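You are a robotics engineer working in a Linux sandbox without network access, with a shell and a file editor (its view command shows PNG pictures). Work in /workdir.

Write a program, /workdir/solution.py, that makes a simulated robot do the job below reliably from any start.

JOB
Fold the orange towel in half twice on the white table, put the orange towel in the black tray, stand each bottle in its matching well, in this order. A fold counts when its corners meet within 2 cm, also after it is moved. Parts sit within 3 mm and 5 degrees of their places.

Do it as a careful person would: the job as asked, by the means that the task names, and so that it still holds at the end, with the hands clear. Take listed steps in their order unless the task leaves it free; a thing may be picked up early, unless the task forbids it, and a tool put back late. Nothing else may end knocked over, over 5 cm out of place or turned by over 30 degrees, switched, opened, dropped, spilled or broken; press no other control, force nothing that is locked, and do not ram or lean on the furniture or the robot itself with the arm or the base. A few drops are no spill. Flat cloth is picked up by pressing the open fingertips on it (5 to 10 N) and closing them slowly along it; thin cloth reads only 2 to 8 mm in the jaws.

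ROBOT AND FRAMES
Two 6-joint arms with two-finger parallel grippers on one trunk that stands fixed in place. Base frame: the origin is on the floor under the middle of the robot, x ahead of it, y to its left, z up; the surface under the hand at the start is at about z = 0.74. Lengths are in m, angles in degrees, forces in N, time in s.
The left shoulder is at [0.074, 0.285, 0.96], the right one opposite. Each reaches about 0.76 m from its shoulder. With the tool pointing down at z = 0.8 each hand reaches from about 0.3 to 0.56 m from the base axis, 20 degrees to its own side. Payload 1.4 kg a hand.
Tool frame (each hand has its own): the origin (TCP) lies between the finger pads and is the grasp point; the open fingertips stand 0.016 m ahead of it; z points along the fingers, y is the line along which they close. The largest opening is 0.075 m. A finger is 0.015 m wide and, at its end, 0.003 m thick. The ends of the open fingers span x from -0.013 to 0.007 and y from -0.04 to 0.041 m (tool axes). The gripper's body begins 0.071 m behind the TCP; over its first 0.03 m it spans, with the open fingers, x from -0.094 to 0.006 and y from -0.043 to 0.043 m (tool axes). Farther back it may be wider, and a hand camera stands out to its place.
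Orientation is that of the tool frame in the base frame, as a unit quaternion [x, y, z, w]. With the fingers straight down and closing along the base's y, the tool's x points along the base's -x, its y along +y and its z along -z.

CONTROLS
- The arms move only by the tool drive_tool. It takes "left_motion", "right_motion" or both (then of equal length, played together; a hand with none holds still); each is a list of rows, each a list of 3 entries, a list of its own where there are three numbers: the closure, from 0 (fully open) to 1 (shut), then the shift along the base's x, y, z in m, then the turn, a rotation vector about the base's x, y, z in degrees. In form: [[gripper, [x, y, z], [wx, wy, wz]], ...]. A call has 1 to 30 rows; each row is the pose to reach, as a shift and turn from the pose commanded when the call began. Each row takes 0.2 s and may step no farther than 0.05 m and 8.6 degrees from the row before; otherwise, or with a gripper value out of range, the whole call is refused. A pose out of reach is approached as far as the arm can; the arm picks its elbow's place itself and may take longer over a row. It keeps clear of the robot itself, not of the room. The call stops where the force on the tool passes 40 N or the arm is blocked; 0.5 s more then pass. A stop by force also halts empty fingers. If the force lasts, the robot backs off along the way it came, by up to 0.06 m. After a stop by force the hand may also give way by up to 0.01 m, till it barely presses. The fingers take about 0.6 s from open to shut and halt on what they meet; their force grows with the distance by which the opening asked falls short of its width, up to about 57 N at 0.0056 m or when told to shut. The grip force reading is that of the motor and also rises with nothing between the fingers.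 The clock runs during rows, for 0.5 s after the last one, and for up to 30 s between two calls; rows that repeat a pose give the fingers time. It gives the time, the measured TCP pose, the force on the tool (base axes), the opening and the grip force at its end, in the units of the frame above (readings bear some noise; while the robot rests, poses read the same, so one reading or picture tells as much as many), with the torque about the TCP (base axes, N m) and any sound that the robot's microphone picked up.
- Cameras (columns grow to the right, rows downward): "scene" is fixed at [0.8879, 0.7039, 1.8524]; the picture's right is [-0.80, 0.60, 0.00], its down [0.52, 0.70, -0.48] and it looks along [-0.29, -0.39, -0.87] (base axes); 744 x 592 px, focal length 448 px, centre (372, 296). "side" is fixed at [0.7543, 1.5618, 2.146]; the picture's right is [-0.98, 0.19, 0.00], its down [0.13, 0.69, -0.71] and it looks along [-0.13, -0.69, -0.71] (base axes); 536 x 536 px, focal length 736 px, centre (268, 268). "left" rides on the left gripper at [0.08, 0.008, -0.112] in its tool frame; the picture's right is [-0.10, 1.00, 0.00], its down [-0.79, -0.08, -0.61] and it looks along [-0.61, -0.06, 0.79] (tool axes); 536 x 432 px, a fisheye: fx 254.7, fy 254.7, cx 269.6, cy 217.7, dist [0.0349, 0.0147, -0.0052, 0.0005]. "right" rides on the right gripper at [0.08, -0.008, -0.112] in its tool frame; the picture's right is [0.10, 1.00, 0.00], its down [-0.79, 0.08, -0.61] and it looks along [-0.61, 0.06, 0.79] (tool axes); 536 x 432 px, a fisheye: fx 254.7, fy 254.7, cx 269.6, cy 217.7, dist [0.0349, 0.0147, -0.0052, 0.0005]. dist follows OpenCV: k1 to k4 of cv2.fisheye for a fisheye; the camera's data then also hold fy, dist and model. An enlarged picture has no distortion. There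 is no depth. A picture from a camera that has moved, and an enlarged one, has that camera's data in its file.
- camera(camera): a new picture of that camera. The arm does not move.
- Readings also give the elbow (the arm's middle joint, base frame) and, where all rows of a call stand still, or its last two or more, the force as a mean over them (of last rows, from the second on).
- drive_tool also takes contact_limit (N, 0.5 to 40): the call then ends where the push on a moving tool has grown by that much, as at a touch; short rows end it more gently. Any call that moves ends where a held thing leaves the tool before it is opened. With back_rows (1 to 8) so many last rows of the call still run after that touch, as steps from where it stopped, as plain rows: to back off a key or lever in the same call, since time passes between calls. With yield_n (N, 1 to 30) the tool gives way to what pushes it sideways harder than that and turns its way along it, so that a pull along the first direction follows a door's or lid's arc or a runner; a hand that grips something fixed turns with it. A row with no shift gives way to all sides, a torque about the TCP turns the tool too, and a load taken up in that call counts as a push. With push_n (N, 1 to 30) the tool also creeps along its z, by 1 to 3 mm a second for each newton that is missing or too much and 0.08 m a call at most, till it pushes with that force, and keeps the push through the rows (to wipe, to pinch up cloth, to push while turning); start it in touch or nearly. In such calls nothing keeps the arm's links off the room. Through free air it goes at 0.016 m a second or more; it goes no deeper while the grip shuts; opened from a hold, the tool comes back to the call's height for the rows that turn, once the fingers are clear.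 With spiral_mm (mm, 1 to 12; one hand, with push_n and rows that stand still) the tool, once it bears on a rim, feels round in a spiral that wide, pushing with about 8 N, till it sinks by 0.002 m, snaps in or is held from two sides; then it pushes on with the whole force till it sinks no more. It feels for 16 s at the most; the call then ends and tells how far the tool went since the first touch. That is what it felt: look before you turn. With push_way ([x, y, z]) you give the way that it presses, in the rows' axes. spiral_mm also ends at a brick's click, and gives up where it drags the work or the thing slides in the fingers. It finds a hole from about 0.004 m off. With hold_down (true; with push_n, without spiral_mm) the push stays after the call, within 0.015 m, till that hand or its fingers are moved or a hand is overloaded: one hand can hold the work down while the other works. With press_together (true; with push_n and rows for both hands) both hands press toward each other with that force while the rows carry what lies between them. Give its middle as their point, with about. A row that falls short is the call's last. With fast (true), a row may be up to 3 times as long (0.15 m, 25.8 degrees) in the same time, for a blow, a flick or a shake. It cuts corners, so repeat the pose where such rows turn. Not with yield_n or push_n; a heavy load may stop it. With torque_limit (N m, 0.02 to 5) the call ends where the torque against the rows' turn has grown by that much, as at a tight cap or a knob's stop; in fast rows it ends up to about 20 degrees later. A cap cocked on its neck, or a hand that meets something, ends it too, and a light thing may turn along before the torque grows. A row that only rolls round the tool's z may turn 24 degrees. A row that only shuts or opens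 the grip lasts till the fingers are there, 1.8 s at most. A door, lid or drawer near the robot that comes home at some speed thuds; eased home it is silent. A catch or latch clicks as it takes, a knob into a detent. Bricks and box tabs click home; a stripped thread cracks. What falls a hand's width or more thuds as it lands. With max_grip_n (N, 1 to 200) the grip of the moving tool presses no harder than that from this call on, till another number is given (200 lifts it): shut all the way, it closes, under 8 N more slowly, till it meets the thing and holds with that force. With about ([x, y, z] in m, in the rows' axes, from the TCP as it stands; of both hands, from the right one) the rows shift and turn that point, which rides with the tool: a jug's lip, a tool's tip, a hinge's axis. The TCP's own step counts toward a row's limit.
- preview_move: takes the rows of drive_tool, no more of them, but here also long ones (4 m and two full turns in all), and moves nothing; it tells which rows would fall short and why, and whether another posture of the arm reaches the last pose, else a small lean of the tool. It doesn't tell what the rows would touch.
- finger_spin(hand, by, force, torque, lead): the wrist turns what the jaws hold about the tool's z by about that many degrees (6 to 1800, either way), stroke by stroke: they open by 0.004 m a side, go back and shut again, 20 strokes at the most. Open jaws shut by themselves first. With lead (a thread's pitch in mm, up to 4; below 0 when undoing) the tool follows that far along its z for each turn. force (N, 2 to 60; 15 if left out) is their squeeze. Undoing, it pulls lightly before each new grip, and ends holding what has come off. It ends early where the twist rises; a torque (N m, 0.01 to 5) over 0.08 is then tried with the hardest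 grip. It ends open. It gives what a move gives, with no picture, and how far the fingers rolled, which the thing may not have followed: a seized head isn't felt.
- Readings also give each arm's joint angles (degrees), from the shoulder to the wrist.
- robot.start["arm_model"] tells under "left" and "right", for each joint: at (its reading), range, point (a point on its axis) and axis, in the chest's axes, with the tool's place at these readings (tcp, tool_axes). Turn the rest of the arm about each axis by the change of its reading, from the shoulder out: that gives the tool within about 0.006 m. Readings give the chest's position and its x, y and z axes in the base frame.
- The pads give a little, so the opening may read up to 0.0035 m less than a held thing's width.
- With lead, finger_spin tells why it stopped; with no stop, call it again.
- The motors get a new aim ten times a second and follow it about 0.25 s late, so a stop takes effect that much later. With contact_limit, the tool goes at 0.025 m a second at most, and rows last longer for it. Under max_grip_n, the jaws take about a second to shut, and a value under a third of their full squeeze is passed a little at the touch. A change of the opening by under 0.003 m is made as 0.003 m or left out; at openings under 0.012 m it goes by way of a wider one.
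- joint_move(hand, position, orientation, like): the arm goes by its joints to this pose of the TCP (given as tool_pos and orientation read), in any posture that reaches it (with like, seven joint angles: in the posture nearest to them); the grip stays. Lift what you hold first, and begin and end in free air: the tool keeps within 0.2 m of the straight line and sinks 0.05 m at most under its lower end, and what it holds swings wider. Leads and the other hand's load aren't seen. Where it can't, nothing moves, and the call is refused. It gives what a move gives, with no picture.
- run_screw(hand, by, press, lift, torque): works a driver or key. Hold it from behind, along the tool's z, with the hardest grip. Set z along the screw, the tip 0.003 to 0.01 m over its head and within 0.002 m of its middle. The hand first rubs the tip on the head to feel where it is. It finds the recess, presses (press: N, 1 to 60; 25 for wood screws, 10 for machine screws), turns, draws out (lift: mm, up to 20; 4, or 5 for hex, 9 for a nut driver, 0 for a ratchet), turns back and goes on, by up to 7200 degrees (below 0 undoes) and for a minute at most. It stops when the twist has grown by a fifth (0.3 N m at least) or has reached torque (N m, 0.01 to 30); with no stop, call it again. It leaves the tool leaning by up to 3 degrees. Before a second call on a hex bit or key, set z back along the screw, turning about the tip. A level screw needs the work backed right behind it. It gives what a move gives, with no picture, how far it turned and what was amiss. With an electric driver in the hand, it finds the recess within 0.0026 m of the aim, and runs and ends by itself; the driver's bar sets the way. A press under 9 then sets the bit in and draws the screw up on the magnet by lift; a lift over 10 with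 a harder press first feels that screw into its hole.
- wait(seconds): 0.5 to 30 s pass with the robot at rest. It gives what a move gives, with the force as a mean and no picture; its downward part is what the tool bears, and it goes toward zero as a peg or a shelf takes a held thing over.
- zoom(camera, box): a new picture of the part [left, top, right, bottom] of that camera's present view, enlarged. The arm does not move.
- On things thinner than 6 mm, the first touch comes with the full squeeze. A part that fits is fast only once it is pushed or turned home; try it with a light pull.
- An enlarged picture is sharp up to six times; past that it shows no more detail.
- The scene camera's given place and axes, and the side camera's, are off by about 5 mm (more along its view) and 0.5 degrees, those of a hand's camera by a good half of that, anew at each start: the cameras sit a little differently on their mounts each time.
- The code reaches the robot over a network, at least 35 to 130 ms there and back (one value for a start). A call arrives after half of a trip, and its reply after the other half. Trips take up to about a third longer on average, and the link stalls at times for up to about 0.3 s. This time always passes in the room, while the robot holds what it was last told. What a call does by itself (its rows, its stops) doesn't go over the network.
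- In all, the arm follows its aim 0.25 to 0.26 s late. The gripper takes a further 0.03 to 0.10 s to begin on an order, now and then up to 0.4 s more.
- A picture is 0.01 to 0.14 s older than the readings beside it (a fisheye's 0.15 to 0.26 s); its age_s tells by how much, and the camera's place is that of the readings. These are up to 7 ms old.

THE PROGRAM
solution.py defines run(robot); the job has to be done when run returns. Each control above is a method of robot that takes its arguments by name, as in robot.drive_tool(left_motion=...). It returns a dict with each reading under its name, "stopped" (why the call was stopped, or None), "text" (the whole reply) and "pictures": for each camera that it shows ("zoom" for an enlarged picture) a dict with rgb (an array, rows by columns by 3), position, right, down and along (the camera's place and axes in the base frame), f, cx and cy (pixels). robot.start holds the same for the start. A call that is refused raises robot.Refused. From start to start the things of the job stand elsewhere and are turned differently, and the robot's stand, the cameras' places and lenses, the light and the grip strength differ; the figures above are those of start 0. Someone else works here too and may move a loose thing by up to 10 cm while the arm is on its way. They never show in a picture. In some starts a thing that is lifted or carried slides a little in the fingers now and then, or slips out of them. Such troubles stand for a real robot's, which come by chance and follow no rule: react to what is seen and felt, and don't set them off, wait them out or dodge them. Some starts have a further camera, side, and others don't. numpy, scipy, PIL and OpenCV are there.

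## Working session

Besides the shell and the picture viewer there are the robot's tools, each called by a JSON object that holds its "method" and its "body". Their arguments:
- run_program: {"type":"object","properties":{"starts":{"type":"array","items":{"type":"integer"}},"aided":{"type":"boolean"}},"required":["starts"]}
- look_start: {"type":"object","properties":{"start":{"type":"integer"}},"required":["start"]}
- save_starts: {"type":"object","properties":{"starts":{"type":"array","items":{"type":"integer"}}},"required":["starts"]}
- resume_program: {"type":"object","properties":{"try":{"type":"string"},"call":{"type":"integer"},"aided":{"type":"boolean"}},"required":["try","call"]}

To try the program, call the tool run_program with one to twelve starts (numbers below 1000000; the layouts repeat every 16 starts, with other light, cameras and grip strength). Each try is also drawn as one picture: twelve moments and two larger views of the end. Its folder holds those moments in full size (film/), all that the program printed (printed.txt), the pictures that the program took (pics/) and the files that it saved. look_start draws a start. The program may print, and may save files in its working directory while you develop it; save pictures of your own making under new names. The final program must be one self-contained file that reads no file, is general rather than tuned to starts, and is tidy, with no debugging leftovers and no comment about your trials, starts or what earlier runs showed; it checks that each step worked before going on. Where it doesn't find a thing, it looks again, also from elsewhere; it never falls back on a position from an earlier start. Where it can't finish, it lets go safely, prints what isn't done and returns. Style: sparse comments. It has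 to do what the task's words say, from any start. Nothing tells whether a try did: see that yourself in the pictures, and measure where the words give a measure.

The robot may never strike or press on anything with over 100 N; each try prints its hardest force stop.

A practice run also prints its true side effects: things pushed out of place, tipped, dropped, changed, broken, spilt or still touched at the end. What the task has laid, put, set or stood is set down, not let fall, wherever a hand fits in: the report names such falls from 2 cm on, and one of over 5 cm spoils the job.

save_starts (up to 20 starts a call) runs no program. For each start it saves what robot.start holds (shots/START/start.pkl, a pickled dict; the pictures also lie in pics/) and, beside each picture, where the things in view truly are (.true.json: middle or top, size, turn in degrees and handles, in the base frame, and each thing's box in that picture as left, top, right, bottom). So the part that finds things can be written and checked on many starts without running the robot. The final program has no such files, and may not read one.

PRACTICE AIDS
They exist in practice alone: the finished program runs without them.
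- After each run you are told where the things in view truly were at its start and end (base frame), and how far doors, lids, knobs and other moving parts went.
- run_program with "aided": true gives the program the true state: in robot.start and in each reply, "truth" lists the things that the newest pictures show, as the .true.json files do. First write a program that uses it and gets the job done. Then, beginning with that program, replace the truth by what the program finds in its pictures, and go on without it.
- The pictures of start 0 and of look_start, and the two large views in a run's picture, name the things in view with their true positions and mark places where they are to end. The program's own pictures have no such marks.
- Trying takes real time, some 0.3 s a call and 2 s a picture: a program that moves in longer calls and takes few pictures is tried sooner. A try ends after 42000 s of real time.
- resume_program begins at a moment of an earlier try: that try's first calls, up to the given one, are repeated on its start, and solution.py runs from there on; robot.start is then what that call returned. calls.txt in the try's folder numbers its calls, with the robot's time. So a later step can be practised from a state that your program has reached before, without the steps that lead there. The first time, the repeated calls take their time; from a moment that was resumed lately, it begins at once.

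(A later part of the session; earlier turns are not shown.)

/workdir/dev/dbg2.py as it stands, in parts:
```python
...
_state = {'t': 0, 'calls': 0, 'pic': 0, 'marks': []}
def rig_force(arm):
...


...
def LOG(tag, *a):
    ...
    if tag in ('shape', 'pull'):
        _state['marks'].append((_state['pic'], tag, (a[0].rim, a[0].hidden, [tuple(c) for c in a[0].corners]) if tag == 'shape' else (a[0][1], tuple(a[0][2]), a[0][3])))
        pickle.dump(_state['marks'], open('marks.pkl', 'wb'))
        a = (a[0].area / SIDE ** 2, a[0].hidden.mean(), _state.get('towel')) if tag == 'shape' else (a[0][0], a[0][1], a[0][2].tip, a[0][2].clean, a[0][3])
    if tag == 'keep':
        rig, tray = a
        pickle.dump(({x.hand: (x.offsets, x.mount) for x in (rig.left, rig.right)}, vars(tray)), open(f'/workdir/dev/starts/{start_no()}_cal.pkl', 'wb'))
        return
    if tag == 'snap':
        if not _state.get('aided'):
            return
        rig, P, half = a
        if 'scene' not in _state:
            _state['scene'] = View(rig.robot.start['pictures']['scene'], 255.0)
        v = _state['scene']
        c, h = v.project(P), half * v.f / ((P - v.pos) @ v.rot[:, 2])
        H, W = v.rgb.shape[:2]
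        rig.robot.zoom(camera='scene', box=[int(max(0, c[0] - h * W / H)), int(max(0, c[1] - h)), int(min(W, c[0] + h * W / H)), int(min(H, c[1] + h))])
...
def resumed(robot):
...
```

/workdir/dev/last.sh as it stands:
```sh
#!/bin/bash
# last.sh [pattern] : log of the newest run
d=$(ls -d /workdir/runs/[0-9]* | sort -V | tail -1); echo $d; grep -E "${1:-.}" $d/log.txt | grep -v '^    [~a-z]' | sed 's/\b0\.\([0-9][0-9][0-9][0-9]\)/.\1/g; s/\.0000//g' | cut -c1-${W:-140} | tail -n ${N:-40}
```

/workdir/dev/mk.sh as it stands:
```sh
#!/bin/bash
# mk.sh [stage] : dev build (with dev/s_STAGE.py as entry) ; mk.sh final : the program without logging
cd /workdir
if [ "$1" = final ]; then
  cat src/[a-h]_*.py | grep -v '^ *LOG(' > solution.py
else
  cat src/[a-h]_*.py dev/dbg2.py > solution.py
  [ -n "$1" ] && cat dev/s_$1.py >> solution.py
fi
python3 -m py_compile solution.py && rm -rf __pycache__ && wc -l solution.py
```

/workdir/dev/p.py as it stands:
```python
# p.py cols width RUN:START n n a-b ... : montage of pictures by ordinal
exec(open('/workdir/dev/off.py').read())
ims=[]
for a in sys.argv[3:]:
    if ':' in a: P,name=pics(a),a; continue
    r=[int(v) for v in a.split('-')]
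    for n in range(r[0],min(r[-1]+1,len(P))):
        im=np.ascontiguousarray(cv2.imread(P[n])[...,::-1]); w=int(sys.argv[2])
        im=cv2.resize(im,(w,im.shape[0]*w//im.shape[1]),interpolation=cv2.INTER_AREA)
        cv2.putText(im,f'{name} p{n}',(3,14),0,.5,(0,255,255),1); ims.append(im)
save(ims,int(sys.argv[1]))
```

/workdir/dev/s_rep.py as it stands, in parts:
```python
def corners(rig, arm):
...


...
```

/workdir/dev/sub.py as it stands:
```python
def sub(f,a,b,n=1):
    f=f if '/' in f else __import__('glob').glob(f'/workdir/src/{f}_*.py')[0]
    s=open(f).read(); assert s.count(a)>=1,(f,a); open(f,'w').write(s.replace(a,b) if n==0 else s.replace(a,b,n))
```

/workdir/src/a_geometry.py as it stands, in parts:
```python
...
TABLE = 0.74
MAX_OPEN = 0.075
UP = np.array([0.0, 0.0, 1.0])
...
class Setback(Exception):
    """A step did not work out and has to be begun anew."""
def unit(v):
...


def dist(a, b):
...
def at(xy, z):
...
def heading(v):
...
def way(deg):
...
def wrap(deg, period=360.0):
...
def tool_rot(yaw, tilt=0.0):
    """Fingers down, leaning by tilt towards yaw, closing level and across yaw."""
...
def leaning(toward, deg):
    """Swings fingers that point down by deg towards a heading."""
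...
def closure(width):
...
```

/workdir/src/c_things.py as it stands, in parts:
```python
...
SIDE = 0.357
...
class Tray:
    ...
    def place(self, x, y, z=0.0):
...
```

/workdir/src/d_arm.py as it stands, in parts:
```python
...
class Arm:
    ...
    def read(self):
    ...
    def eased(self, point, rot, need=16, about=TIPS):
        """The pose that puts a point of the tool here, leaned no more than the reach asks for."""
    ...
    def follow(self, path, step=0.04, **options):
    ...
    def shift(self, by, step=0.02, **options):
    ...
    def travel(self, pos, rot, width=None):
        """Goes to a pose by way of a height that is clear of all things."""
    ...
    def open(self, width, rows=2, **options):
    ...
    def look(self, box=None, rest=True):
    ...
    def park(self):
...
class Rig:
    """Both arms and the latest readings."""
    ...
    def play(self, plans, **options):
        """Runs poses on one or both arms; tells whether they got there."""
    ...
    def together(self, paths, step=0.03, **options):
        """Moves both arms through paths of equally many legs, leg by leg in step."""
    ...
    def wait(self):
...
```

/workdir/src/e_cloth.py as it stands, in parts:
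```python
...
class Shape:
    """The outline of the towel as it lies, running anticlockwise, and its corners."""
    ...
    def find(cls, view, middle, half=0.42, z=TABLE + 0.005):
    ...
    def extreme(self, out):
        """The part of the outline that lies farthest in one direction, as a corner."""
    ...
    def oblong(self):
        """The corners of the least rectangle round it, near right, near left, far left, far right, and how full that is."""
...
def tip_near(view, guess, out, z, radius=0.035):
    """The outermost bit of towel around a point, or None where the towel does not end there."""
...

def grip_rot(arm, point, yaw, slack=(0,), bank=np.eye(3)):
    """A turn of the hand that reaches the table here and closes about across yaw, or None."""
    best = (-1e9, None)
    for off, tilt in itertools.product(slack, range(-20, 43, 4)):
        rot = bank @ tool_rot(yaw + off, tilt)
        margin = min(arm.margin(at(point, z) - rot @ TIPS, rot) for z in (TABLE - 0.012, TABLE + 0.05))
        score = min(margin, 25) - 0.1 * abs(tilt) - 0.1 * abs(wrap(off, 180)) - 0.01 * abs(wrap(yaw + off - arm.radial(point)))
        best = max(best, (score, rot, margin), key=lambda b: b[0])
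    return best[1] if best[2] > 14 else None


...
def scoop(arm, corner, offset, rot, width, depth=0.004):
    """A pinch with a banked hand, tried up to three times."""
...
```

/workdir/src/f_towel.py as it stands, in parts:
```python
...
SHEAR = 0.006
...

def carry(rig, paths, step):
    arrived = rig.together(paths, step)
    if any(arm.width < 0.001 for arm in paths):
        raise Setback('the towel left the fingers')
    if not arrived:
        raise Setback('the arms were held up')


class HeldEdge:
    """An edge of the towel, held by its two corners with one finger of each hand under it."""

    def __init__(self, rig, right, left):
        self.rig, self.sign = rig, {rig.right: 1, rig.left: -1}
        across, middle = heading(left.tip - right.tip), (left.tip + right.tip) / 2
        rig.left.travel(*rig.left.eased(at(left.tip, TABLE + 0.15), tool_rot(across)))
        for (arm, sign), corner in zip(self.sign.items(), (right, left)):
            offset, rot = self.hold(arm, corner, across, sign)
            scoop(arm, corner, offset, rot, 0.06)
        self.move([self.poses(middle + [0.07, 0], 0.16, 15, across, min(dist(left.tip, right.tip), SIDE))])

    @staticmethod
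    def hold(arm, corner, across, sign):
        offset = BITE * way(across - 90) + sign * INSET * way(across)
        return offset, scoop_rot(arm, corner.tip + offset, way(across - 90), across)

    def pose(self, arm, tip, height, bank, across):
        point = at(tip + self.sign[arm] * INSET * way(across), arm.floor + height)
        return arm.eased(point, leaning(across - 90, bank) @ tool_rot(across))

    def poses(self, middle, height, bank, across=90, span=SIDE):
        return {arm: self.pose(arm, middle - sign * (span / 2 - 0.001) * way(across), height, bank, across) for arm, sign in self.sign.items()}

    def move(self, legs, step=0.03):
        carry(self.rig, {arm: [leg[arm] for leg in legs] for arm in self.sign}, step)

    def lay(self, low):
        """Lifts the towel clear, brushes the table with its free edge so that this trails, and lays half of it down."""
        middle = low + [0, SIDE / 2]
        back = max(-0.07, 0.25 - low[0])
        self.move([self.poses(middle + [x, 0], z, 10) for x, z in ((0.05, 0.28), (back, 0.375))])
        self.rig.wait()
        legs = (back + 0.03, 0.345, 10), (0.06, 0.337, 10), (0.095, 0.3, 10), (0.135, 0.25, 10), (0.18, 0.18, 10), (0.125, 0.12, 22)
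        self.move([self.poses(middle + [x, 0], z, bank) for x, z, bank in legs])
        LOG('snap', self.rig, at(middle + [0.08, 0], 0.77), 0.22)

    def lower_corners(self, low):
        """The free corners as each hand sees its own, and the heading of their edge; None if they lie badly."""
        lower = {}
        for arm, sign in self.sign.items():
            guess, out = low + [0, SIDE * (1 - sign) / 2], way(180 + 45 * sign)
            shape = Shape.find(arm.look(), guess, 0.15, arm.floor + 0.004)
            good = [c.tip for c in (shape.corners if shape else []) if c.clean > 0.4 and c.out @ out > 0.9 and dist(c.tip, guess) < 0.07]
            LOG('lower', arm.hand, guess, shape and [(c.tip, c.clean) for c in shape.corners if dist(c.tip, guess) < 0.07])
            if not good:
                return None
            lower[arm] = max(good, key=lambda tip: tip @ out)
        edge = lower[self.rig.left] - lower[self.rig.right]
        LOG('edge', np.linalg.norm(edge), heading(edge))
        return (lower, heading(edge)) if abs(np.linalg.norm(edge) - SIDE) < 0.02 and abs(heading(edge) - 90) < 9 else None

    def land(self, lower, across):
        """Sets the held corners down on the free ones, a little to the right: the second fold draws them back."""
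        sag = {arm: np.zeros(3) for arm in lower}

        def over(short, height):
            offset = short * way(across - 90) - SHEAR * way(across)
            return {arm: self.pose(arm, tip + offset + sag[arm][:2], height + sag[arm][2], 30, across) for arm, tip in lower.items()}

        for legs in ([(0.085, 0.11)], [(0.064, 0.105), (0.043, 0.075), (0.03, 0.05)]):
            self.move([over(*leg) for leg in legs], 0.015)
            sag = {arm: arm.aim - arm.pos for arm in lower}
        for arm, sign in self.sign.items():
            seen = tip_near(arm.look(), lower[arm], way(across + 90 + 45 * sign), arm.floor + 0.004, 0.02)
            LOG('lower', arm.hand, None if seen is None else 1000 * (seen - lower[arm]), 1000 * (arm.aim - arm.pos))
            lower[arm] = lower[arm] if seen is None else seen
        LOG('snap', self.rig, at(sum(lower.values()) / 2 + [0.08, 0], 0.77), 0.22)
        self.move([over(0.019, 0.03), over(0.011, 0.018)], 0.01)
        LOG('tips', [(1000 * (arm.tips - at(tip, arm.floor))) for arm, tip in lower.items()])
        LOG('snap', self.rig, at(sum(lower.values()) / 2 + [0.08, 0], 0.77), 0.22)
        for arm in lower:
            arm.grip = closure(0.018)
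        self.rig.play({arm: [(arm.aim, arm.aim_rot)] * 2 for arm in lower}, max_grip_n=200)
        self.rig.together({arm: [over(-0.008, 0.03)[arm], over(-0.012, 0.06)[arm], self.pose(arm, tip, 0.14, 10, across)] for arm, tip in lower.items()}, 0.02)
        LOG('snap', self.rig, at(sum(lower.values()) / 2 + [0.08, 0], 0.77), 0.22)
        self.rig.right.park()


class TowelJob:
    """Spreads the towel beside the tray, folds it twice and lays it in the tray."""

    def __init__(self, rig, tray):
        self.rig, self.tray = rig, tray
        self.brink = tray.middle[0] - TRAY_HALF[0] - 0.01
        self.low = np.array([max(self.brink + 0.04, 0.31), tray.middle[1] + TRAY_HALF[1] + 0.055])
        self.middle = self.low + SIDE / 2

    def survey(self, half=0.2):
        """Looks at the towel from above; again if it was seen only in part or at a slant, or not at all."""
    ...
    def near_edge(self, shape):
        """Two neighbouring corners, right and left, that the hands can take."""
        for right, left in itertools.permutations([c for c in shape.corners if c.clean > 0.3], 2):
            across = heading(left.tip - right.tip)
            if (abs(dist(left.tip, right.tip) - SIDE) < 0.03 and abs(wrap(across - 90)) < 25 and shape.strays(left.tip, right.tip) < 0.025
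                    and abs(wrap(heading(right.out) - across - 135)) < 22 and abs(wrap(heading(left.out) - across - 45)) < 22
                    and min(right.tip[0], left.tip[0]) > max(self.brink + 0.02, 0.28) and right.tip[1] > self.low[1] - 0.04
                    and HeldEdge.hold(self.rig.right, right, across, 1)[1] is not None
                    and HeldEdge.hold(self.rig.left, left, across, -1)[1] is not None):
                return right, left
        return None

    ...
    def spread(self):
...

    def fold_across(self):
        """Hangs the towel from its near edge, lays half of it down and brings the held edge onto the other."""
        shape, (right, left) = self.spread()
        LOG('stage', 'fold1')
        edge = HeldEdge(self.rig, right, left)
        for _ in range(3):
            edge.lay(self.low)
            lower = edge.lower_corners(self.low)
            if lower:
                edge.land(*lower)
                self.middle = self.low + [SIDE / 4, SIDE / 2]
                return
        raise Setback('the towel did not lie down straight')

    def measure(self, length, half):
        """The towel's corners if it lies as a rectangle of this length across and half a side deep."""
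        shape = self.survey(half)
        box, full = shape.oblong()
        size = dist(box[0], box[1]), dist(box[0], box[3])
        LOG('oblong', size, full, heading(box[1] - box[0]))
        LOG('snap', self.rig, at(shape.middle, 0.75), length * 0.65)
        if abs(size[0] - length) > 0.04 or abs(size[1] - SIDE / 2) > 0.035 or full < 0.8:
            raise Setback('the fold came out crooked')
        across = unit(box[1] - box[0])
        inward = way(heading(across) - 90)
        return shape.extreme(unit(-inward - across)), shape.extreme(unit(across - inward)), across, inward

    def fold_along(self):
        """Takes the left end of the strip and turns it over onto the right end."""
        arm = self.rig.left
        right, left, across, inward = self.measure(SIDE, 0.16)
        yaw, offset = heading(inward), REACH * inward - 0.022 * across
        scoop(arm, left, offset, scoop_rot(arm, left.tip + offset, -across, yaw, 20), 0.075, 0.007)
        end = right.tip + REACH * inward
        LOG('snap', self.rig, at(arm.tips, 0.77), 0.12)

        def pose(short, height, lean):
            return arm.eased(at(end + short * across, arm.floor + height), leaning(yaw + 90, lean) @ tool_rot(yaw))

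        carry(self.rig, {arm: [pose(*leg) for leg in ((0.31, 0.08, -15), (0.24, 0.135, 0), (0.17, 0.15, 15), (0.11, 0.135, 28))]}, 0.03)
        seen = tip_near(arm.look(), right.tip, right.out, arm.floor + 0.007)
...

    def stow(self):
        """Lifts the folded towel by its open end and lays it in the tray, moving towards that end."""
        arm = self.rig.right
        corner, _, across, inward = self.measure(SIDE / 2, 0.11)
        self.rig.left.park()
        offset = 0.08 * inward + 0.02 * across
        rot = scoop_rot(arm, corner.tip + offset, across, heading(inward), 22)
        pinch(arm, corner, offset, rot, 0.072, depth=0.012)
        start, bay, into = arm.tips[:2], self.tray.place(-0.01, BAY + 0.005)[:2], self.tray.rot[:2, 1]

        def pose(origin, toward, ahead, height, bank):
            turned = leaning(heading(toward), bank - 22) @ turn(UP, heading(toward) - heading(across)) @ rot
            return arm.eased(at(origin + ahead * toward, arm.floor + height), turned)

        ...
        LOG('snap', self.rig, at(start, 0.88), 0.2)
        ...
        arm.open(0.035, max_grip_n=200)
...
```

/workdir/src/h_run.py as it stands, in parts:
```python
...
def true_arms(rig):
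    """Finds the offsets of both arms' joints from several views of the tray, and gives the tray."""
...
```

{"method": "resume_program", "body": {"try": "054_start11", "call": 255, "aided": true}}

```text
start 11: the program ran to its end; ended at 395 s after 23 calls; force stops 0; side effects: none; picture: runs/062_start11/film.png
truly, at the start (base frame, m): orange towel middle [0.482, 0.33, 0.759], its own corners [[0.441, 0.406, 0.744], [0.368, 0.296, 0.743], [0.646, 0.242, 0.745], [0.479, 0.433, 0.747]], 32% lying open; white table top [0.65, 0.115, 0.74], turned -90.0 degrees; black tray top [0.47, -0.108, 0.744], turned -90.0 degrees; glaze bottle middle [0.496, -0.403, 0.795], turned -163.0 degrees; polish bottle middle [0.49, -0.294, 0.795], turned -110.0 degrees; sealant bottle middle [0.338, -0.301, 0.79], turned 148.0 degrees; compound bottle middle [0.413, -0.314, 0.79], turned 54.0 degrees; wax bottle middle [0.42, -0.432, 0.785], turned 91.0 degrees; black tray middle [0.47, -0.075, 0.755], turned -90.0 degrees
truly, at the end (base frame, m): orange towel middle [0.547, 0.258, 0.746], its own corners [[0.694, 0.374, 0.749], [0.356, 0.31, 0.754], [0.364, 0.316, 0.743], [0.704, 0.374, 0.745]], 51% lying open; white table top [0.65, 0.115, 0.74], turned -90.0 degrees; black tray top [0.47, -0.108, 0.744], turned -90.0 degrees; glaze bottle middle [0.496, -0.403, 0.795], turned -163.0 degrees; polish bottle middle [0.49, -0.294, 0.795], turned -110.0 degrees; sealant bottle middle [0.338, -0.301, 0.79], turned 148.0 degrees; compound bottle middle [0.413, -0.314, 0.79], turned 54.0 degrees; wax bottle middle [0.42, -0.432, 0.785], turned 91.0 degrees
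```

```bash
cd /workdir && cat > dev/sn.sh <<'EOF'
#!/bin/bash
# sn.sh cols width [from] : the snaps of the newest run
d=$(ls -d /workdir/runs/[0-9]* | sort -V | tail -1); r=$(basename $d | sed 's/_start/:/')
python3 /workdir/dev/p.py $1 $2 $r $(grep '\] snap' $d/log.txt | sed 's/.* p\([0-9]*\)\].*/\1/' | tail -n +${3:-1})
EOF
chmod +x dev/sn.sh; W=200 dev/last.sh 'snap|press|box|call|Setb|rror|\]'; dev/sn.sh 4 420
```

```text
/workdir/runs/062_start11
[6 p2] shape .5017  (((385 485) (360 131) (357 140) (388 495)) .5200)
[7 p3] snap (357 140 743) (3 -9 12) (388 495 745) (-3 -10 4)
[9 p3] press [0.5 0.5 7.5] (-2.3000 -.2000 5.1000)
[10 p3] press [543.1 335.8 748.1] (5.8000 .1000 3.3000)
[11 p4] snap (349 268 743) (-2 -10 11) (577 531 745) (-8 -7 4)
[12 p4] press [554.6 246.4 747.8] (2.9000  3.6000)
[13 p5] snap (364 316 743) (-8 -6 11) (704 374 745) (-11 0 4)
[21 p7] shape .4807  (((694 374) (356 310) (364 316) (704 374)) .5100)
[21 p7] box [[398.4 139.7]
 [367.  316.2]
 [732.3 381.3]
 [763.7 204.8]] .9209 (((694 374) (356 310) (364 316) (704 374)) .5100)
[22 p8] snap (364 316 743) (-8 -6 11) (704 374 745) (-10 0 4)
[22 p8] end 394.8000
```

View /tmp/m.png

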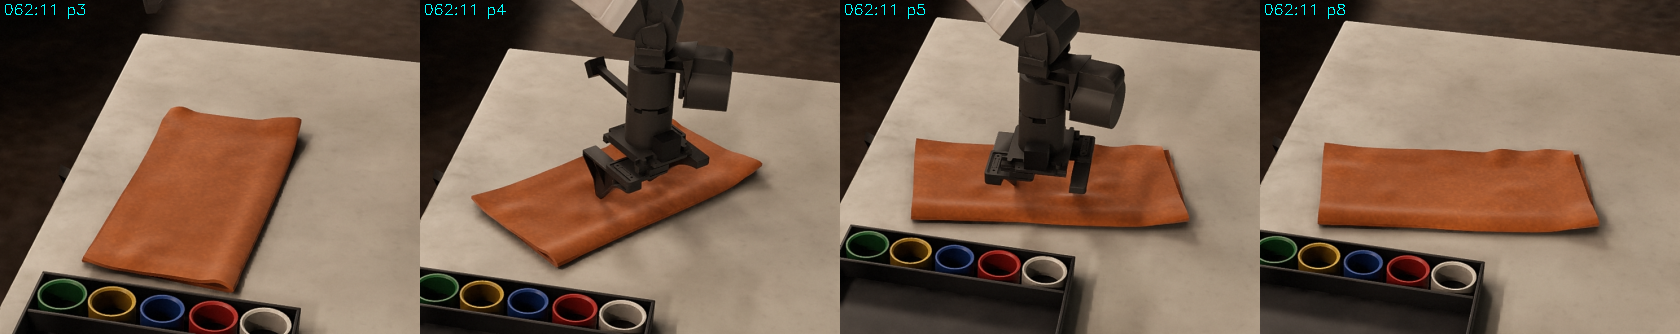

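```bash
cd /workdir && python3 - <<'EOF'
exec(open('dev/sub.py').read())
s=open('src/f_towel.py').read()
a=s.index('class HeldEdge:'); b=s.index('class TowelJob:')
new='''class HeldEdge:
    """An edge of the towel, held by its two corners with one finger of each hand under it."""

    def __init__(self, rig, right, left, layers):
        self.rig, self.layers, self.corners = rig, layers, {rig.right: right, rig.left: left}
        self.sign = {rig.right: 1, rig.left: -1}
        self.across, self.thick = heading(left.tip - right.tip), 0.005 * layers - 0.001
        self.span = min(dist(left.tip, right.tip), SIDE / layers)
        if layers == 1:
            self.inset, bite, self.opening, self.yaw, self.tilt = 0.014, 0.012, 0.06, {rig.right: 0, rig.left: 0}, 0
        else:
            self.inset, bite, self.opening, self.yaw, self.tilt = 0.024, 0.018, 0.075, {rig.right: 0, rig.left: -180}, 28
        self.holds = {}
        for arm, corner in self.corners.items():
            offset = bite * way(self.across - 90) + self.sign[arm] * self.inset * way(self.across)
            rot = grip_rot(arm, corner.tip + offset, self.across + self.yaw[arm], (0, -10, 10),
                           leaning(self.across - 90, 28 - 3 * layers), self.tilt or -20)
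            self.holds[arm] = offset, rot
        self.reachable = all(rot is not None for _, rot in self.holds.values())

    def take(self):
        left = self.rig.left
        left.travel(*left.eased(at(self.corners[left].tip + [0, 0.05], TABLE + 0.15), self.holds[left][1]))
        for arm, corner in self.corners.items():
            scoop(arm, corner, *self.holds[arm], self.opening, self.thick)
        middle = sum(corner.tip for corner in self.corners.values()) / 2
        self.move([self.poses(middle + [0.07, 0], 0.16, 15, self.across)])

    def pose(self, arm, tip, height, bank, across):
        point = at(tip + self.sign[arm] * self.inset * way(across), arm.floor + height)
        return arm.eased(point, leaning(across - 90, bank) @ tool_rot(across + self.yaw[arm], self.tilt))

    def poses(self, middle, height, bank, across=90):
        return {arm: self.pose(arm, middle - sign * (self.span / 2 - 0.001) * way(across), height, bank, across) for arm, sign in self.sign.items()}

    def move(self, legs, step=0.03):
        carry(self.rig, {arm: [leg[arm] for leg in legs] for arm in self.sign}, step)

    def lay(self, low):
        """Lifts the towel clear, brushes the table with its free edge so that this trails, and lays half of it down."""
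        middle = low + [0, self.span / 2]
        back = max(-0.07, 0.25 - low[0])
        self.move([self.poses(middle + [x, 0], z, 10) for x, z in ((0.05, 0.28), (back, 0.375))])
        self.rig.wait()
        LOG('hang', self.rig, at(middle, 0.92), 0.25)
        legs = (back + 0.03, 0.345, 10), (0.06, 0.337, 10), (0.095, 0.3, 10), (0.135, 0.25, 10), (0.18, 0.18, 10), (0.125, 0.12, 22)
        self.move([self.poses(middle + [x, 0], z, bank) for x, z, bank in legs])
        LOG('snap', self.rig, at(middle + [0.08, 0], 0.79), 0.1 + self.span / 3)

    def lower_corners(self, low):
        """The free corners as each hand sees its own, and the heading of their edge; None if they lie badly."""
        lower = {}
        for arm, sign in self.sign.items():
            guess, out = low + [0, self.span * (1 - sign) / 2], way(180 + 45 * sign)
            shape = Shape.find(arm.look(), guess, 0.15, arm.floor + self.thick)
            good = [c.tip for c in (shape.corners if shape else []) if c.clean > 0.4 and c.out @ out > 0.9 and dist(c.tip, guess) < 0.07]
            LOG('lower', arm.hand, guess, shape and [(c.tip, c.clean) for c in shape.corners if dist(c.tip, guess) < 0.07])
            if not good:
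                return None
            lower[arm] = max(good, key=lambda tip: tip @ out)
        edge = lower[self.rig.left] - lower[self.rig.right]
        LOG('edge', np.linalg.norm(edge), heading(edge))
        return (lower, heading(edge)) if abs(np.linalg.norm(edge) - SIDE / self.layers) < 0.02 and abs(heading(edge) - 90) < 9 else None

    def land(self, lower, across):
        """Sets the held corners down on the free ones, along a path that brings the fold no farther than its place."""
        sag = {arm: np.zeros(3) for arm in lower}

        def over(short, height):
            return {arm: self.pose(arm, tip + short * way(across - 90) + 0.002 * way(across) + sag[arm][:2],
                                   height + 1.5 * self.thick + sag[arm][2], 30, across) for arm, tip in lower.items()}

        for legs in ([(0.085, 0.104)], [(0.064, 0.099), (0.043, 0.069), (0.03, 0.044)]):
            self.move([over(*leg) for leg in legs], 0.015)
            sag = {arm: arm.aim - arm.pos for arm in lower}
        for arm, sign in self.sign.items():
            seen = tip_near(arm.look(), lower[arm], way(across + 90 + 45 * sign), arm.floor + self.thick, 0.02)
            LOG('lower', arm.hand, None if seen is None else 1000 * (seen - lower[arm]), 1000 * (arm.aim - arm.pos))
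            lower[arm] = lower[arm] if seen is None else seen
        self.move([over(0.019, 0.024), over(0.011, 0.012)], 0.01)
        LOG('tips', [(1000 * (arm.tips - at(tip, arm.floor))) for arm, tip in lower.items()])
        LOG('snap', self.rig, at(sum(lower.values()) / 2 + [0.08, 0], 0.77), 0.05 + self.span / 2)
        for arm in lower:
            arm.grip = closure(0.014 + self.thick)
        self.rig.play({arm: [(arm.aim, arm.aim_rot)] * 2 for arm in lower}, max_grip_n=200)
        away = over(-0.008, 0.024), over(-0.012, 0.054), over(0.0, 0.14)
        self.rig.together({arm: [leg[arm] for leg in away] for arm in lower}, 0.02)
        LOG('snap', self.rig, at(sum(lower.values()) / 2 + [0.08, 0], 0.77), 0.05 + self.span / 2)

    def fold(self, low):
        """Hangs the towel from this edge, lays half of it down and brings the held corners onto the free ones."""
        self.take()
        for _ in range(3):
            self.lay(low)
            lower = self.lower_corners(low)
            if lower:
                return self.land(*lower)
        raise Setback('the towel did not lie down straight')


'''
s=s[:a]+new+s[b:]
s=s[s.index('def carry'):]
s=s.replace('''                    and HeldEdge.hold(self.rig.right, right, across, 1)[1] is not None
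                    and HeldEdge.hold(self.rig.left, left, across, -1)[1] is not None):''','''                    and HeldEdge(self.rig, right, left, 1).reachable):''')
a=s.index("    def fold_across(self):"); b=s.index("    def stow(self):")
s=s[:a]+'''    def fold_across(self):
        shape, (right, left) = self.spread()
        LOG('stage', 'fold1')
        HeldEdge(self.rig, right, left, 1).fold(self.low)
        self.rig.right.park()
        self.middle = self.low + [SIDE / 4 + 0.02, SIDE / 2]

    def measure(self, length):
        """The outline and its rectangle, if the towel lies as a rectangle of this length and half a side wide."""
        shape = self.survey(length / 3 + 0.05)
        box, full = shape.oblong()
        size = sorted([dist(box[0], box[1]), dist(box[0], box[3])])
        LOG('oblong', size, full, heading(box[1] - box[0]))
        LOG('snap', self.rig, at(shape.middle, 0.75), length * 0.65)
        if abs(size[1] - length) > 0.04 or abs(size[0] - SIDE / 2) > 0.035 or full < 0.8:
            raise Setback('the fold came out crooked')
        return shape, box

    def swivel(self, box):
        """Presses on the middle of the strip and turns it on the table till it points away from the robot."""
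        arm, centre = self.rig.left, box.mean(0)
        along = wrap(heading(max(box[1] - box[0], box[3] - box[0], key=np.linalg.norm)) - 45, 180) + 45
        spin, goal = -along - np.clip(along / 4, -9, 9), self.low + [SIDE / 2 - 0.01, 0.005]

        def pose(xy, z, share):
            return arm.eased(at(xy, z), tool_rot(along - 90 + spin * share + (180 if along < 30 else 0)), 22)

        arm.travel(*pose(centre, TABLE + 0.05, 0), MAX_OPEN)
        sag = (arm.aim - arm.pos)[:2]
        arm.follow([pose(centre + sag, z, 0) for z in (TABLE + 0.03, TABLE - 0.006)], 0.008)
        LOG('press', 1000 * (arm.tips - at(centre, TABLE)), rig_force(arm))
        path = []
        for share in np.linspace(0.05, 1, 20):
            end = goal + [0, np.abs(way(along * (1 - share))) @ [SIDE / 4, SIDE / 2]]
            path.append(pose(centre + (end - centre) * min(1, 2 * share) + sag, TABLE - 0.006, share))
        arm.follow(path, 0.015)
        arm.shift(UP * 0.06)
        self.middle = end

    def fold_along(self):
        for _ in range(4):
            shape, box = self.measure(SIDE)
            across = heading(box[1] - box[0])
            if dist(box[0], box[1]) < dist(box[0], box[3]) and abs(across - 90) < 15 and box[:2, 0].min() > max(self.brink + 0.02, 0.28):
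                edge = HeldEdge(self.rig, shape.extreme(way(across + 135)), shape.extreme(way(across + 45)), 2)
                if edge.reachable:
                    LOG('stage', 'take2')
                    edge.fold(self.low)
                    self.rig.right.park()
                    self.middle = self.low + SIDE / 4
                    return
            self.swivel(box)
        raise Setback('the strip could not be turned')

'''+s[b:]
open('src/f_towel.py','w').write(s)
sub('e','''def grip_rot(arm, point, yaw, slack=(0,), bank=np.eye(3)):''','''def grip_rot(arm, point, yaw, slack=(0,), bank=np.eye(3), least=-20):''')
sub('e','range(-20, 43, 4)','range(least, 43, 4)')
s=open('dev/dbg2.py').read()
s=s.replace("    if tag == 'snap':\n","    if tag == 'hang' and not _state.get('hang'):\n        return\n    if tag in ('snap', 'hang'):\n        tag = 'snap'\n")
open('dev/dbg2.py','w').write(s)
EOF
cat > dev/s_f2.py <<'EOF'
_state['hang'] = True


def stage(robot):
    rig, tray = resumed(robot)
    job = TowelJob(rig, tray)
    job.middle = job.low + [0.11, SIDE / 2]
    LOG('stage', 'fold2')
    job.fold_along()
    LOG('stage', 'stow')
    job.measure(SIDE / 2)
EOF
dev/mk.sh f2
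```

```text
1809 solution.py
```

{"method": "resume_program", "body": {"try": "054_start11", "call": 255, "aided": true}}

```text
start 11: the program ran to its end; ended at 472 s after 78 calls; force stops 0; side effects: pk towel is still touched; picture: runs/063_start11/film.png
truly, at the start (base frame, m): orange towel middle [0.482, 0.33, 0.759], its own corners [[0.441, 0.406, 0.744], [0.368, 0.296, 0.743], [0.646, 0.242, 0.745], [0.479, 0.433, 0.747]], 32% lying open; white table top [0.65, 0.115, 0.74], turned -90.0 degrees; black tray top [0.47, -0.108, 0.744], turned -90.0 degrees; glaze bottle middle [0.496, -0.403, 0.795], turned -163.0 degrees; polish bottle middle [0.49, -0.294, 0.795], turned -110.0 degrees; sealant bottle middle [0.338, -0.301, 0.79], turned 148.0 degrees; compound bottle middle [0.413, -0.314, 0.79], turned 54.0 degrees; wax bottle middle [0.42, -0.432, 0.785], turned 91.0 degrees; black tray middle [0.47, -0.075, 0.755], turned -90.0 degrees
truly, at the end (base frame, m): orange towel middle [0.51, 0.224, 0.773], its own corners [[0.45, 0.337, 0.747], [0.487, 0.29, 0.863], [0.487, 0.293, 0.861], [0.396, 0.287, 0.743]], 28% lying open; white table top [0.65, 0.115, 0.74], turned -90.0 degrees; black tray top [0.47, -0.108, 0.744], turned -90.0 degrees; glaze bottle middle [0.496, -0.403, 0.795], turned -163.0 degrees; polish bottle middle [0.49, -0.294, 0.795], turned -110.0 degrees; sealant bottle middle [0.338, -0.301, 0.79], turned 148.0 degrees; compound bottle middle [0.413, -0.314, 0.79], turned 54.0 degrees; wax bottle middle [0.42, -0.432, 0.785], turned 91.0 degrees; black tray middle [0.47, -0.075, 0.755], turned -90.0 degrees
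```

```bash
cd /workdir && W=170 dev/last.sh 'snap|lower|edge|tips|stage|oblong|shut|call|held|etb|rror'; dev/sn.sh 3 480 2
```

```text
/workdir/runs/063_start11
[0 p0] stage fold2
[6 p2] oblong (.1816 .3750) .9379 85.3039
[7 p3] snap (357 140 743) (3 -9 12) (388 495 745) (-3 -10 4)
[17 p5] oblong (.1789 .3710) .9184 91.4127
[18 p6] snap (366 337 743) (-8 -5 11) (713 343 745) (-11 2 4)
[18 p6] stage take2
[33 p9] shut right [5.8 9.8 4.4] (-2.2000 -2.7000 2.9000)
[34 p9] held right .0035
[48 p12] shut left [14.  -2.8  7.9] (-2.6000 -.4000 6)
[49 p12] held left .0043
[53 p13] snap (293 297 1111) (-3 -2 3) (330 313 763) (23 35 43)
[55 p14] snap (383 282 743) (102 9 118) (464 330 749) (21 -37 110)
[57 p15] lower right [.3713 .1346] (([.4141 0.143 ] .6308))
[59 p16] lower left [.3713 .3061] (([.3962 .2866] 1))
[59 p16] edge .1447 97.0837
[62 p17] snap (292 297 1114) (-1 -1 2) (297 308 761) (-10 33 44)
[64 p18] snap (393 287 743) (91 2 120) (455 334 748) (30 -43 113)
[66 p19] lower right [.3713 .1346] (([.4241 .1412] .7108))
[68 p20] lower left [.3713 .3061] (([.4056 .2919] 1))
[68 p20] edge .1518 96.9769
[71 p21] snap (290 298 1116) (-1 -2 1) (301 302 762) (-14 37 43)
[73 p22] snap (396 287 743) (91 3 120) (450 337 747) (37 -44 114)
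[75 p23] lower right [.3713 .1346] (([0.431  .1418] .5978))
[77 p24] lower left [.3713 .3061] (([.4094 .2936] ))
[77 p24] crash Traceback (most recent call last):
  File "solution.py", line 1807, in stage
<run_path>.Setback: the towel did not lie down straight
```

View /tmp/m.png

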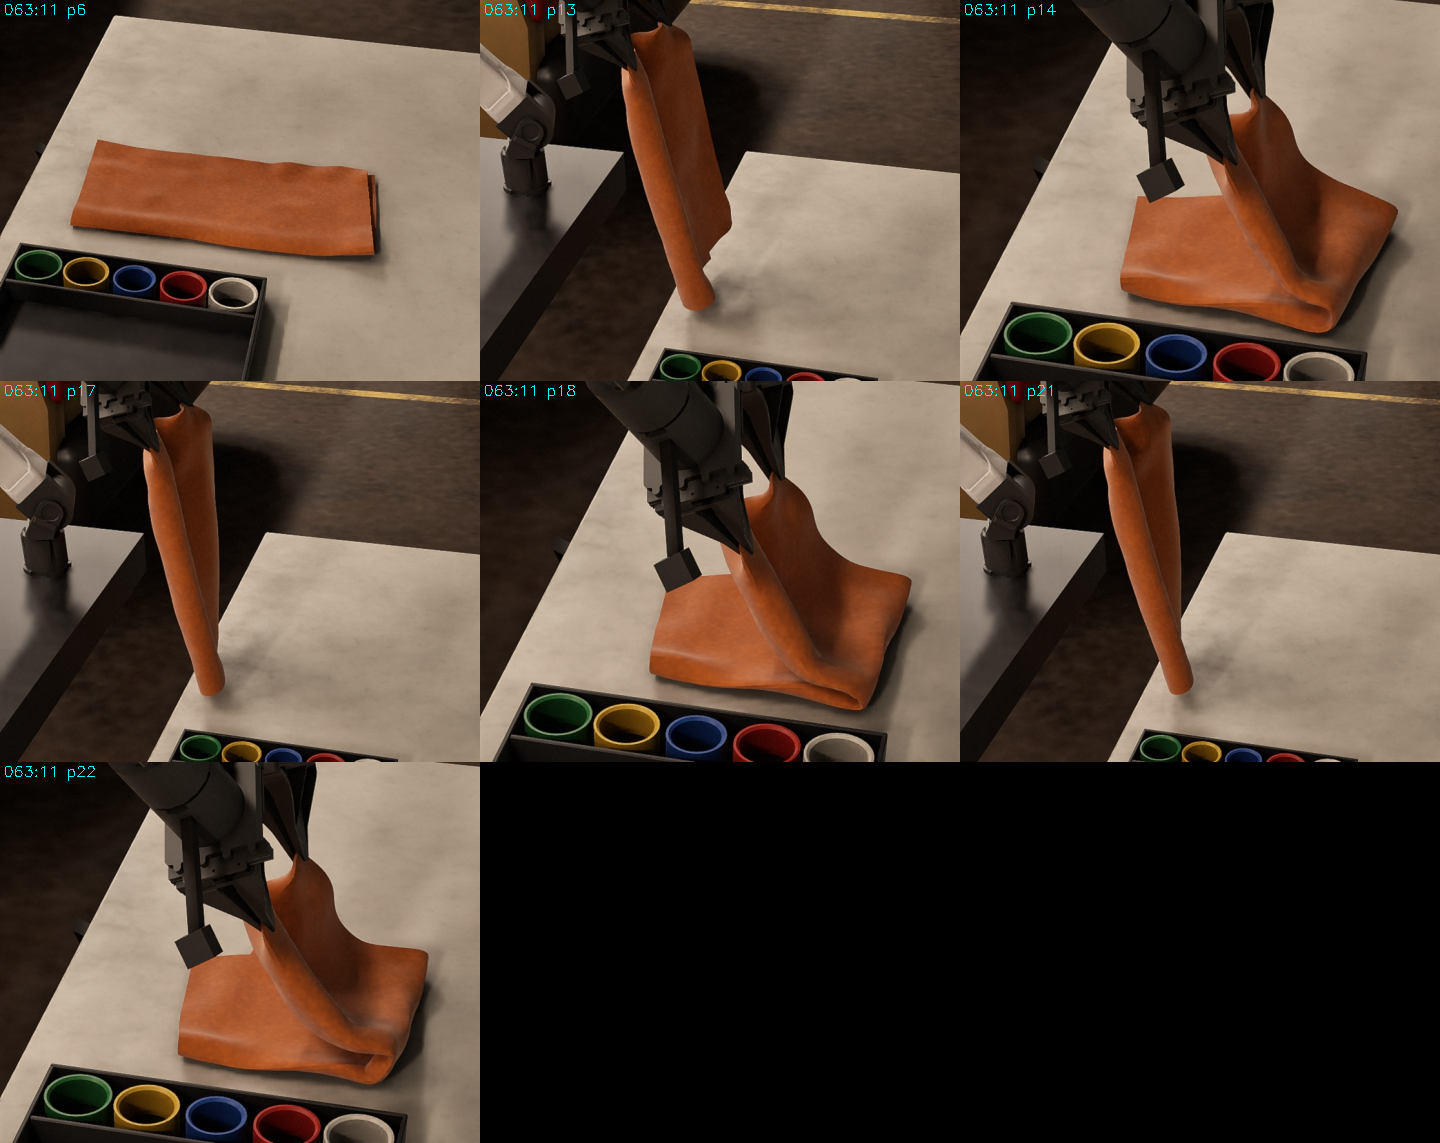

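```bash
cd /workdir && python3 dev/p.py 3 560 063:11 12 15 16 5 13 14
```

```text
(no output)
```

View /tmp/m.png

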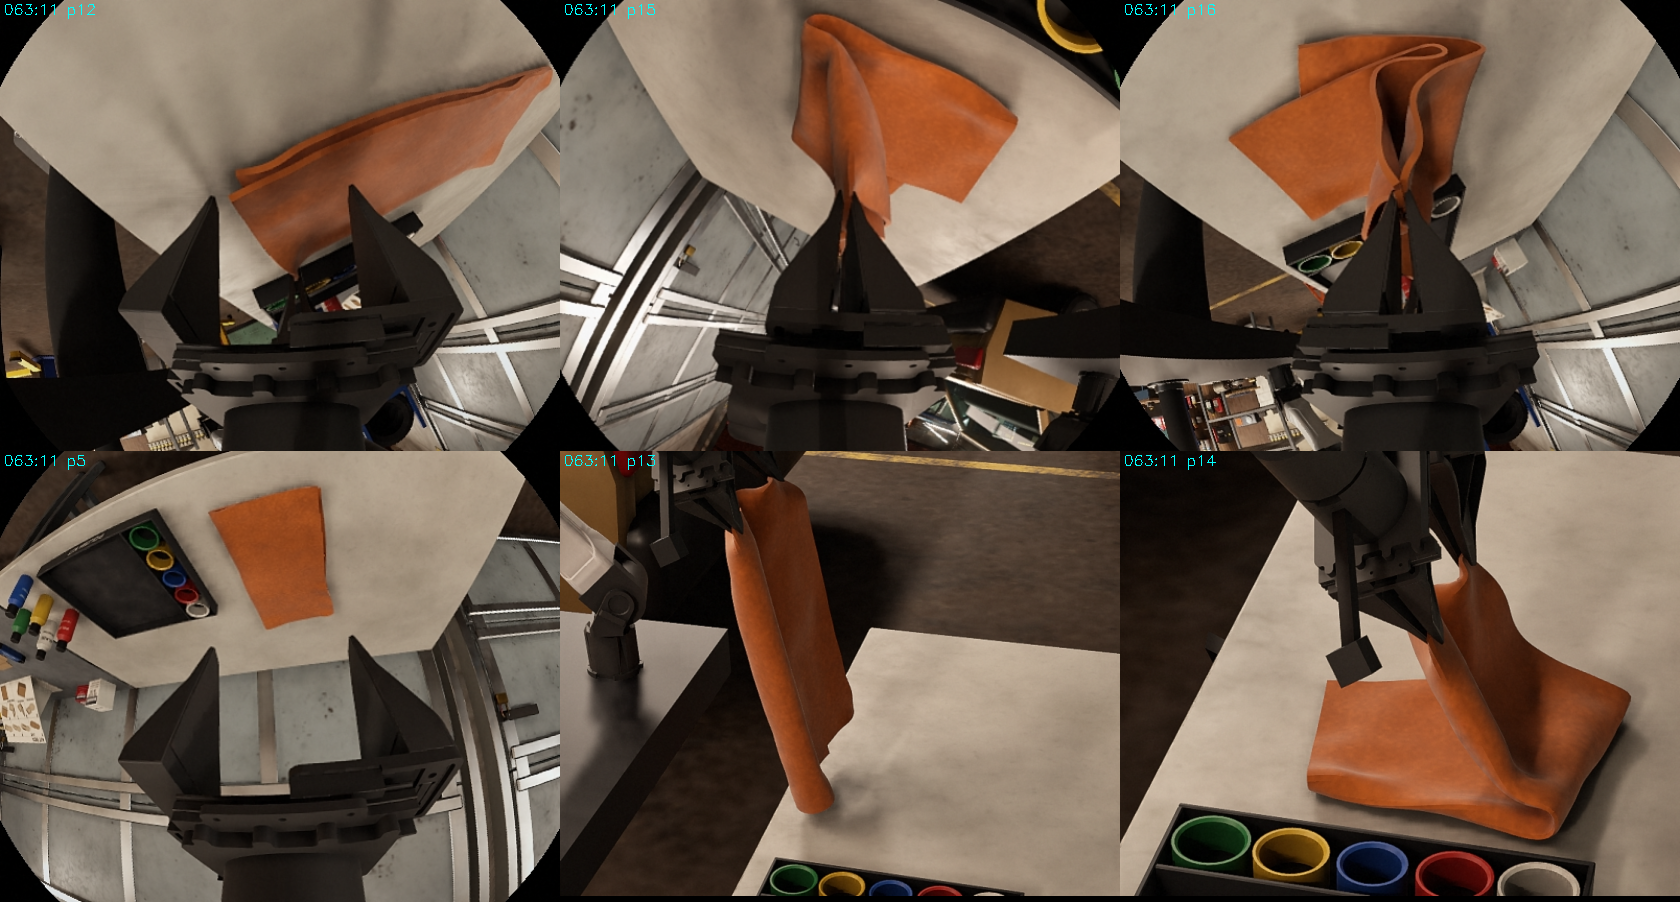

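```bash
cd /workdir && python3 - <<'EOF'
exec(open('dev/sub.py').read())
s=open('src/f_towel.py').read()
a=s.index('class HeldEdge:'); b=s.index('class TowelJob:')
new='''class HeldEdge:
    """The near edge of the towel, held by its two corners with one finger of each hand under it.

    The open towel is folded towards the robot; the strip, with two layers, away from it.
    """

    def __init__(self, rig, right, left, layers):
        self.rig, self.layers, self.corners = rig, layers, {rig.right: right, rig.left: left}
        self.sign = {rig.right: 1, rig.left: -1}
        self.across, self.thick = heading(left.tip - right.tip), 0.005 * layers - 0.001
        self.span = min(dist(left.tip, right.tip) + 0.004, SIDE / layers)
        if layers == 1:
            self.inset, bite, self.opening, self.yaw, self.tilt = 0.014, 0.012, 0.06, {rig.right: 0, rig.left: 0}, 0
            self.crease, self.shear = 0, SHEAR
        else:
            self.inset, bite, self.opening, self.yaw, self.tilt = 0.024, 0.018, 0.075, {rig.right: 0, rig.left: -180}, 28
            self.crease, self.shear = 180, 0.0
        self.holds = {}
        for arm, corner in self.corners.items():
            offset = bite * way(self.across - 90) + self.sign[arm] * self.inset * way(self.across)
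            rot = grip_rot(arm, corner.tip + offset, self.across + self.yaw[arm], (0, -10, 10),
                           leaning(self.across - 90, 28 - 3 * layers), self.tilt or -20)
            self.holds[arm] = offset, rot
        self.reachable = all(rot is not None for _, rot in self.holds.values())

    def take(self):
        left = self.rig.left
        left.travel(*left.eased(at(self.corners[left].tip + [0, 0.05], TABLE + 0.15), self.holds[left][1]))
        for arm, corner in self.corners.items():
            scoop(arm, corner, *self.holds[arm], self.opening, self.thick)
        return sum(corner.tip for corner in self.corners.values()) / 2

    def pose(self, arm, tip, height, bank, across):
        point = at(tip + self.sign[arm] * self.inset * way(across), arm.floor + height)
        return arm.eased(point, leaning(across - 90, bank) @ tool_rot(across + self.yaw[arm], self.tilt))

    def poses(self, middle, height, bank, across=90):
        return {arm: self.pose(arm, middle - sign * (self.span / 2 - 0.001) * way(across), height, bank, across) for arm, sign in self.sign.items()}

    def move(self, legs, step=0.03):
        carry(self.rig, {arm: [leg[arm] for leg in legs] for arm in self.sign}, step)

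    def sweep(self, origin, *legs):
        self.move([self.poses(origin + [x, self.span / 2], height, bank) for x, height, bank in legs])

    def lower_corners(self, low):
        """The free corners as each hand sees its own, and the heading of their edge; None if they lie badly."""
        lower = {}
        for arm, sign in self.sign.items():
            guess, out = low + [0, self.span * (1 - sign) / 2], unit(-way(self.crease) - sign * way(90))
            shape = Shape.find(arm.look(), guess, 0.15, arm.floor + self.thick)
            good = [c.tip for c in (shape.corners if shape else []) if c.clean > 0.4 and c.out @ out > 0.9 and dist(c.tip, guess) < 0.07]
            LOG('lower', arm.hand, guess, shape and [(c.tip, c.clean) for c in shape.corners if dist(c.tip, guess) < 0.07])
            if not good:
                return None
            lower[arm] = max(good, key=lambda tip: tip @ out)
        edge = lower[self.rig.left] - lower[self.rig.right]
        LOG('edge', np.linalg.norm(edge), heading(edge))
        return (lower, heading(edge)) if abs(np.linalg.norm(edge) - SIDE / self.layers) < 0.02 and abs(heading(edge) - 90) < 9 else None

    def land(self, lower, across):
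        """Sets the held corners down on the free ones, along a path that brings the fold no farther than its place."""
        sag, inward = {arm: np.zeros(3) for arm in lower}, way(across - 90 + self.crease)

        def over(short, height):
            return {arm: self.pose(arm, tip + short * inward + self.shear * way(across) + sag[arm][:2],
                                   height + 1.5 * self.thick + sag[arm][2], 30 * way(self.crease)[0], across) for arm, tip in lower.items()}

        for legs in ([(0.085, 0.104)], [(0.064, 0.099), (0.043, 0.069), (0.03, 0.044)]):
            self.move([over(*leg) for leg in legs], 0.015)
            sag = {arm: arm.aim - arm.pos for arm in lower}
        for arm, sign in self.sign.items():
            seen = tip_near(arm.look(), lower[arm], unit(-inward - sign * way(across)), arm.floor + self.thick, 0.02)
            LOG('lower', arm.hand, None if seen is None else 1000 * (seen - lower[arm]), 1000 * (arm.aim - arm.pos))
            lower[arm] = lower[arm] if seen is None else seen
        self.move([over(0.019, 0.024), over(0.011, 0.012)], 0.01)
        LOG('tips', [(1000 * (arm.tips - at(tip, arm.floor))) for arm, tip in lower.items()])
        LOG('snap', self.rig, at(sum(lower.values()) / 2 + 0.08 * inward, 0.77), 0.05 + self.span / 2)
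        for arm in lower:
            arm.grip = closure(0.014 + self.thick)
        self.rig.play({arm: [(arm.aim, arm.aim_rot)] * 2 for arm in lower}, max_grip_n=200)
        away = over(-0.008, 0.024), over(-0.012, 0.054), over(0.0, 0.14)
        self.rig.together({arm: [leg[arm] for leg in away] for arm in lower}, 0.02)
        LOG('snap', self.rig, at(sum(lower.values()) / 2 + 0.08 * inward, 0.77), 0.05 + self.span / 2)

    def fold_back(self, low):
        """Hangs the towel, brushes the table with its free edge so that this trails, lays half of it down and folds back."""
        self.move([self.poses(self.take() + [0.07, 0], 0.16, 15, self.across)])
        back = max(-0.07, 0.25 - low[0])
        for _ in range(3):
            self.sweep(low, (0.05, 0.28, 10), (back, 0.375, 10))
            self.rig.wait()
            self.sweep(low, (back + 0.03, 0.345, 10), (0.06, 0.337, 10), (0.095, 0.3, 10), (0.135, 0.25, 10), (0.18, 0.18, 10), (0.125, 0.12, 22))
            LOG('snap', self.rig, at(low + [0.08, 0.18], 0.79), 0.22)
            lower = self.lower_corners(low)
            if lower:
                return self.land(*lower)
        raise Setback('the towel did not lie down straight')

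    def fold_ahead(self, end):
        """Draws the far half of the strip along the table till it ends here, and folds the near half onto it."""
        self.move([self.poses(self.take() + [0.01, 0], 0.06, 20, self.across)])
        self.sweep(end, (-0.15, 0.15, 12), (-0.165, 0.24, 5))
        LOG('snap', self.rig, at(end + [-0.08, 0.09], 0.85), 0.18)
        self.sweep(end, (-0.175, 0.185, 0), (-0.125, 0.128, -15))
        LOG('snap', self.rig, at(end + [-0.08, 0.09], 0.79), 0.15)
        lower = self.lower_corners(end)
        if not lower:
            raise Setback('the strip did not lie straight')
        self.land(*lower)


'''
s='SHEAR = 0.011\n\n\n'+s[:a]+new+s[b:]
s=s.replace("HeldEdge(self.rig, right, left, 1).fold(self.low)","HeldEdge(self.rig, right, left, 1).fold_back(self.low)")
s=s.replace('''                    edge.fold(self.low)
                    self.rig.right.park()
                    self.middle = self.low + SIDE / 4
''','''                    end = np.array([max(self.brink + 0.14, 0.41), self.low[1] - 0.02])
                    edge.fold_ahead(end)
                    self.rig.right.park()
                    self.middle = end + [-SIDE / 4, SIDE / 4]
''')
s=s.replace("self.low + [SIDE / 2 - 0.01, 0.005]","self.low + [SIDE / 2 - 0.01, -0.025]")
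s=s.replace("end = goal + [0, np.abs(way(along * (1 - share))) @ [SIDE / 4, SIDE / 2]]","end = goal + [0, np.abs(way(along * (1 - share))) @ [SIDE / 4, SIDE / 2 + 0.02]]")
open('src/f_towel.py','w').write(s)
EOF
cat > dev/s_tw.py <<'EOF'


def stage(robot):
    rig, tray = resumed(robot) if robot.start['time'] > 0.1 else (None, None)
    if rig is None:
        rig = Rig(robot)
        tray = true_arms(rig)
    job = TowelJob(rig, tray)
    job.fold_across()
    LOG('stage', 'fold2')
    job.fold_along()
    LOG('stage', 'stow')
    job.measure(SIDE / 2)
EOF
dev/mk.sh tw
```

```text
1827 solution.py
```

{"method": "resume_program", "body": {"try": "045_start11", "call": 195, "aided": true}}

```text
start 11: the program ran to its end; ended at 460 s after 128 calls; force stops 0; side effects: none; picture: runs/064_start11/film.png
truly, at the start (base frame, m): orange towel middle [0.482, 0.33, 0.759], its own corners [[0.441, 0.406, 0.744], [0.368, 0.296, 0.743], [0.646, 0.242, 0.745], [0.479, 0.433, 0.747]], 32% lying open; white table top [0.65, 0.115, 0.74], turned -90.0 degrees; black tray top [0.47, -0.108, 0.744], turned -90.0 degrees; glaze bottle middle [0.496, -0.403, 0.795], turned -163.0 degrees; polish bottle middle [0.49, -0.294, 0.795], turned -110.0 degrees; sealant bottle middle [0.338, -0.301, 0.79], turned 148.0 degrees; compound bottle middle [0.413, -0.314, 0.79], turned 54.0 degrees; wax bottle middle [0.42, -0.432, 0.785], turned 91.0 degrees; black tray middle [0.47, -0.075, 0.755], turned -90.0 degrees
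truly, at the end (base frame, m): orange towel middle [0.394, 0.2, 0.752], its own corners [[0.471, 0.292, 0.749], [0.482, 0.287, 0.752], [0.461, 0.288, 0.76], [0.467, 0.298, 0.744]], 27% lying open; white table top [0.65, 0.115, 0.74], turned -90.0 degrees; black tray top [0.47, -0.108, 0.744], turned -90.0 degrees; glaze bottle middle [0.496, -0.403, 0.795], turned -163.0 degrees; polish bottle middle [0.49, -0.294, 0.795], turned -110.0 degrees; sealant bottle middle [0.338, -0.301, 0.79], turned 148.0 degrees; compound bottle middle [0.413, -0.314, 0.79], turned 54.0 degrees; wax bottle middle [0.42, -0.432, 0.785], turned 91.0 degrees; black tray middle [0.47, -0.075, 0.755], turned -90.0 degrees
```

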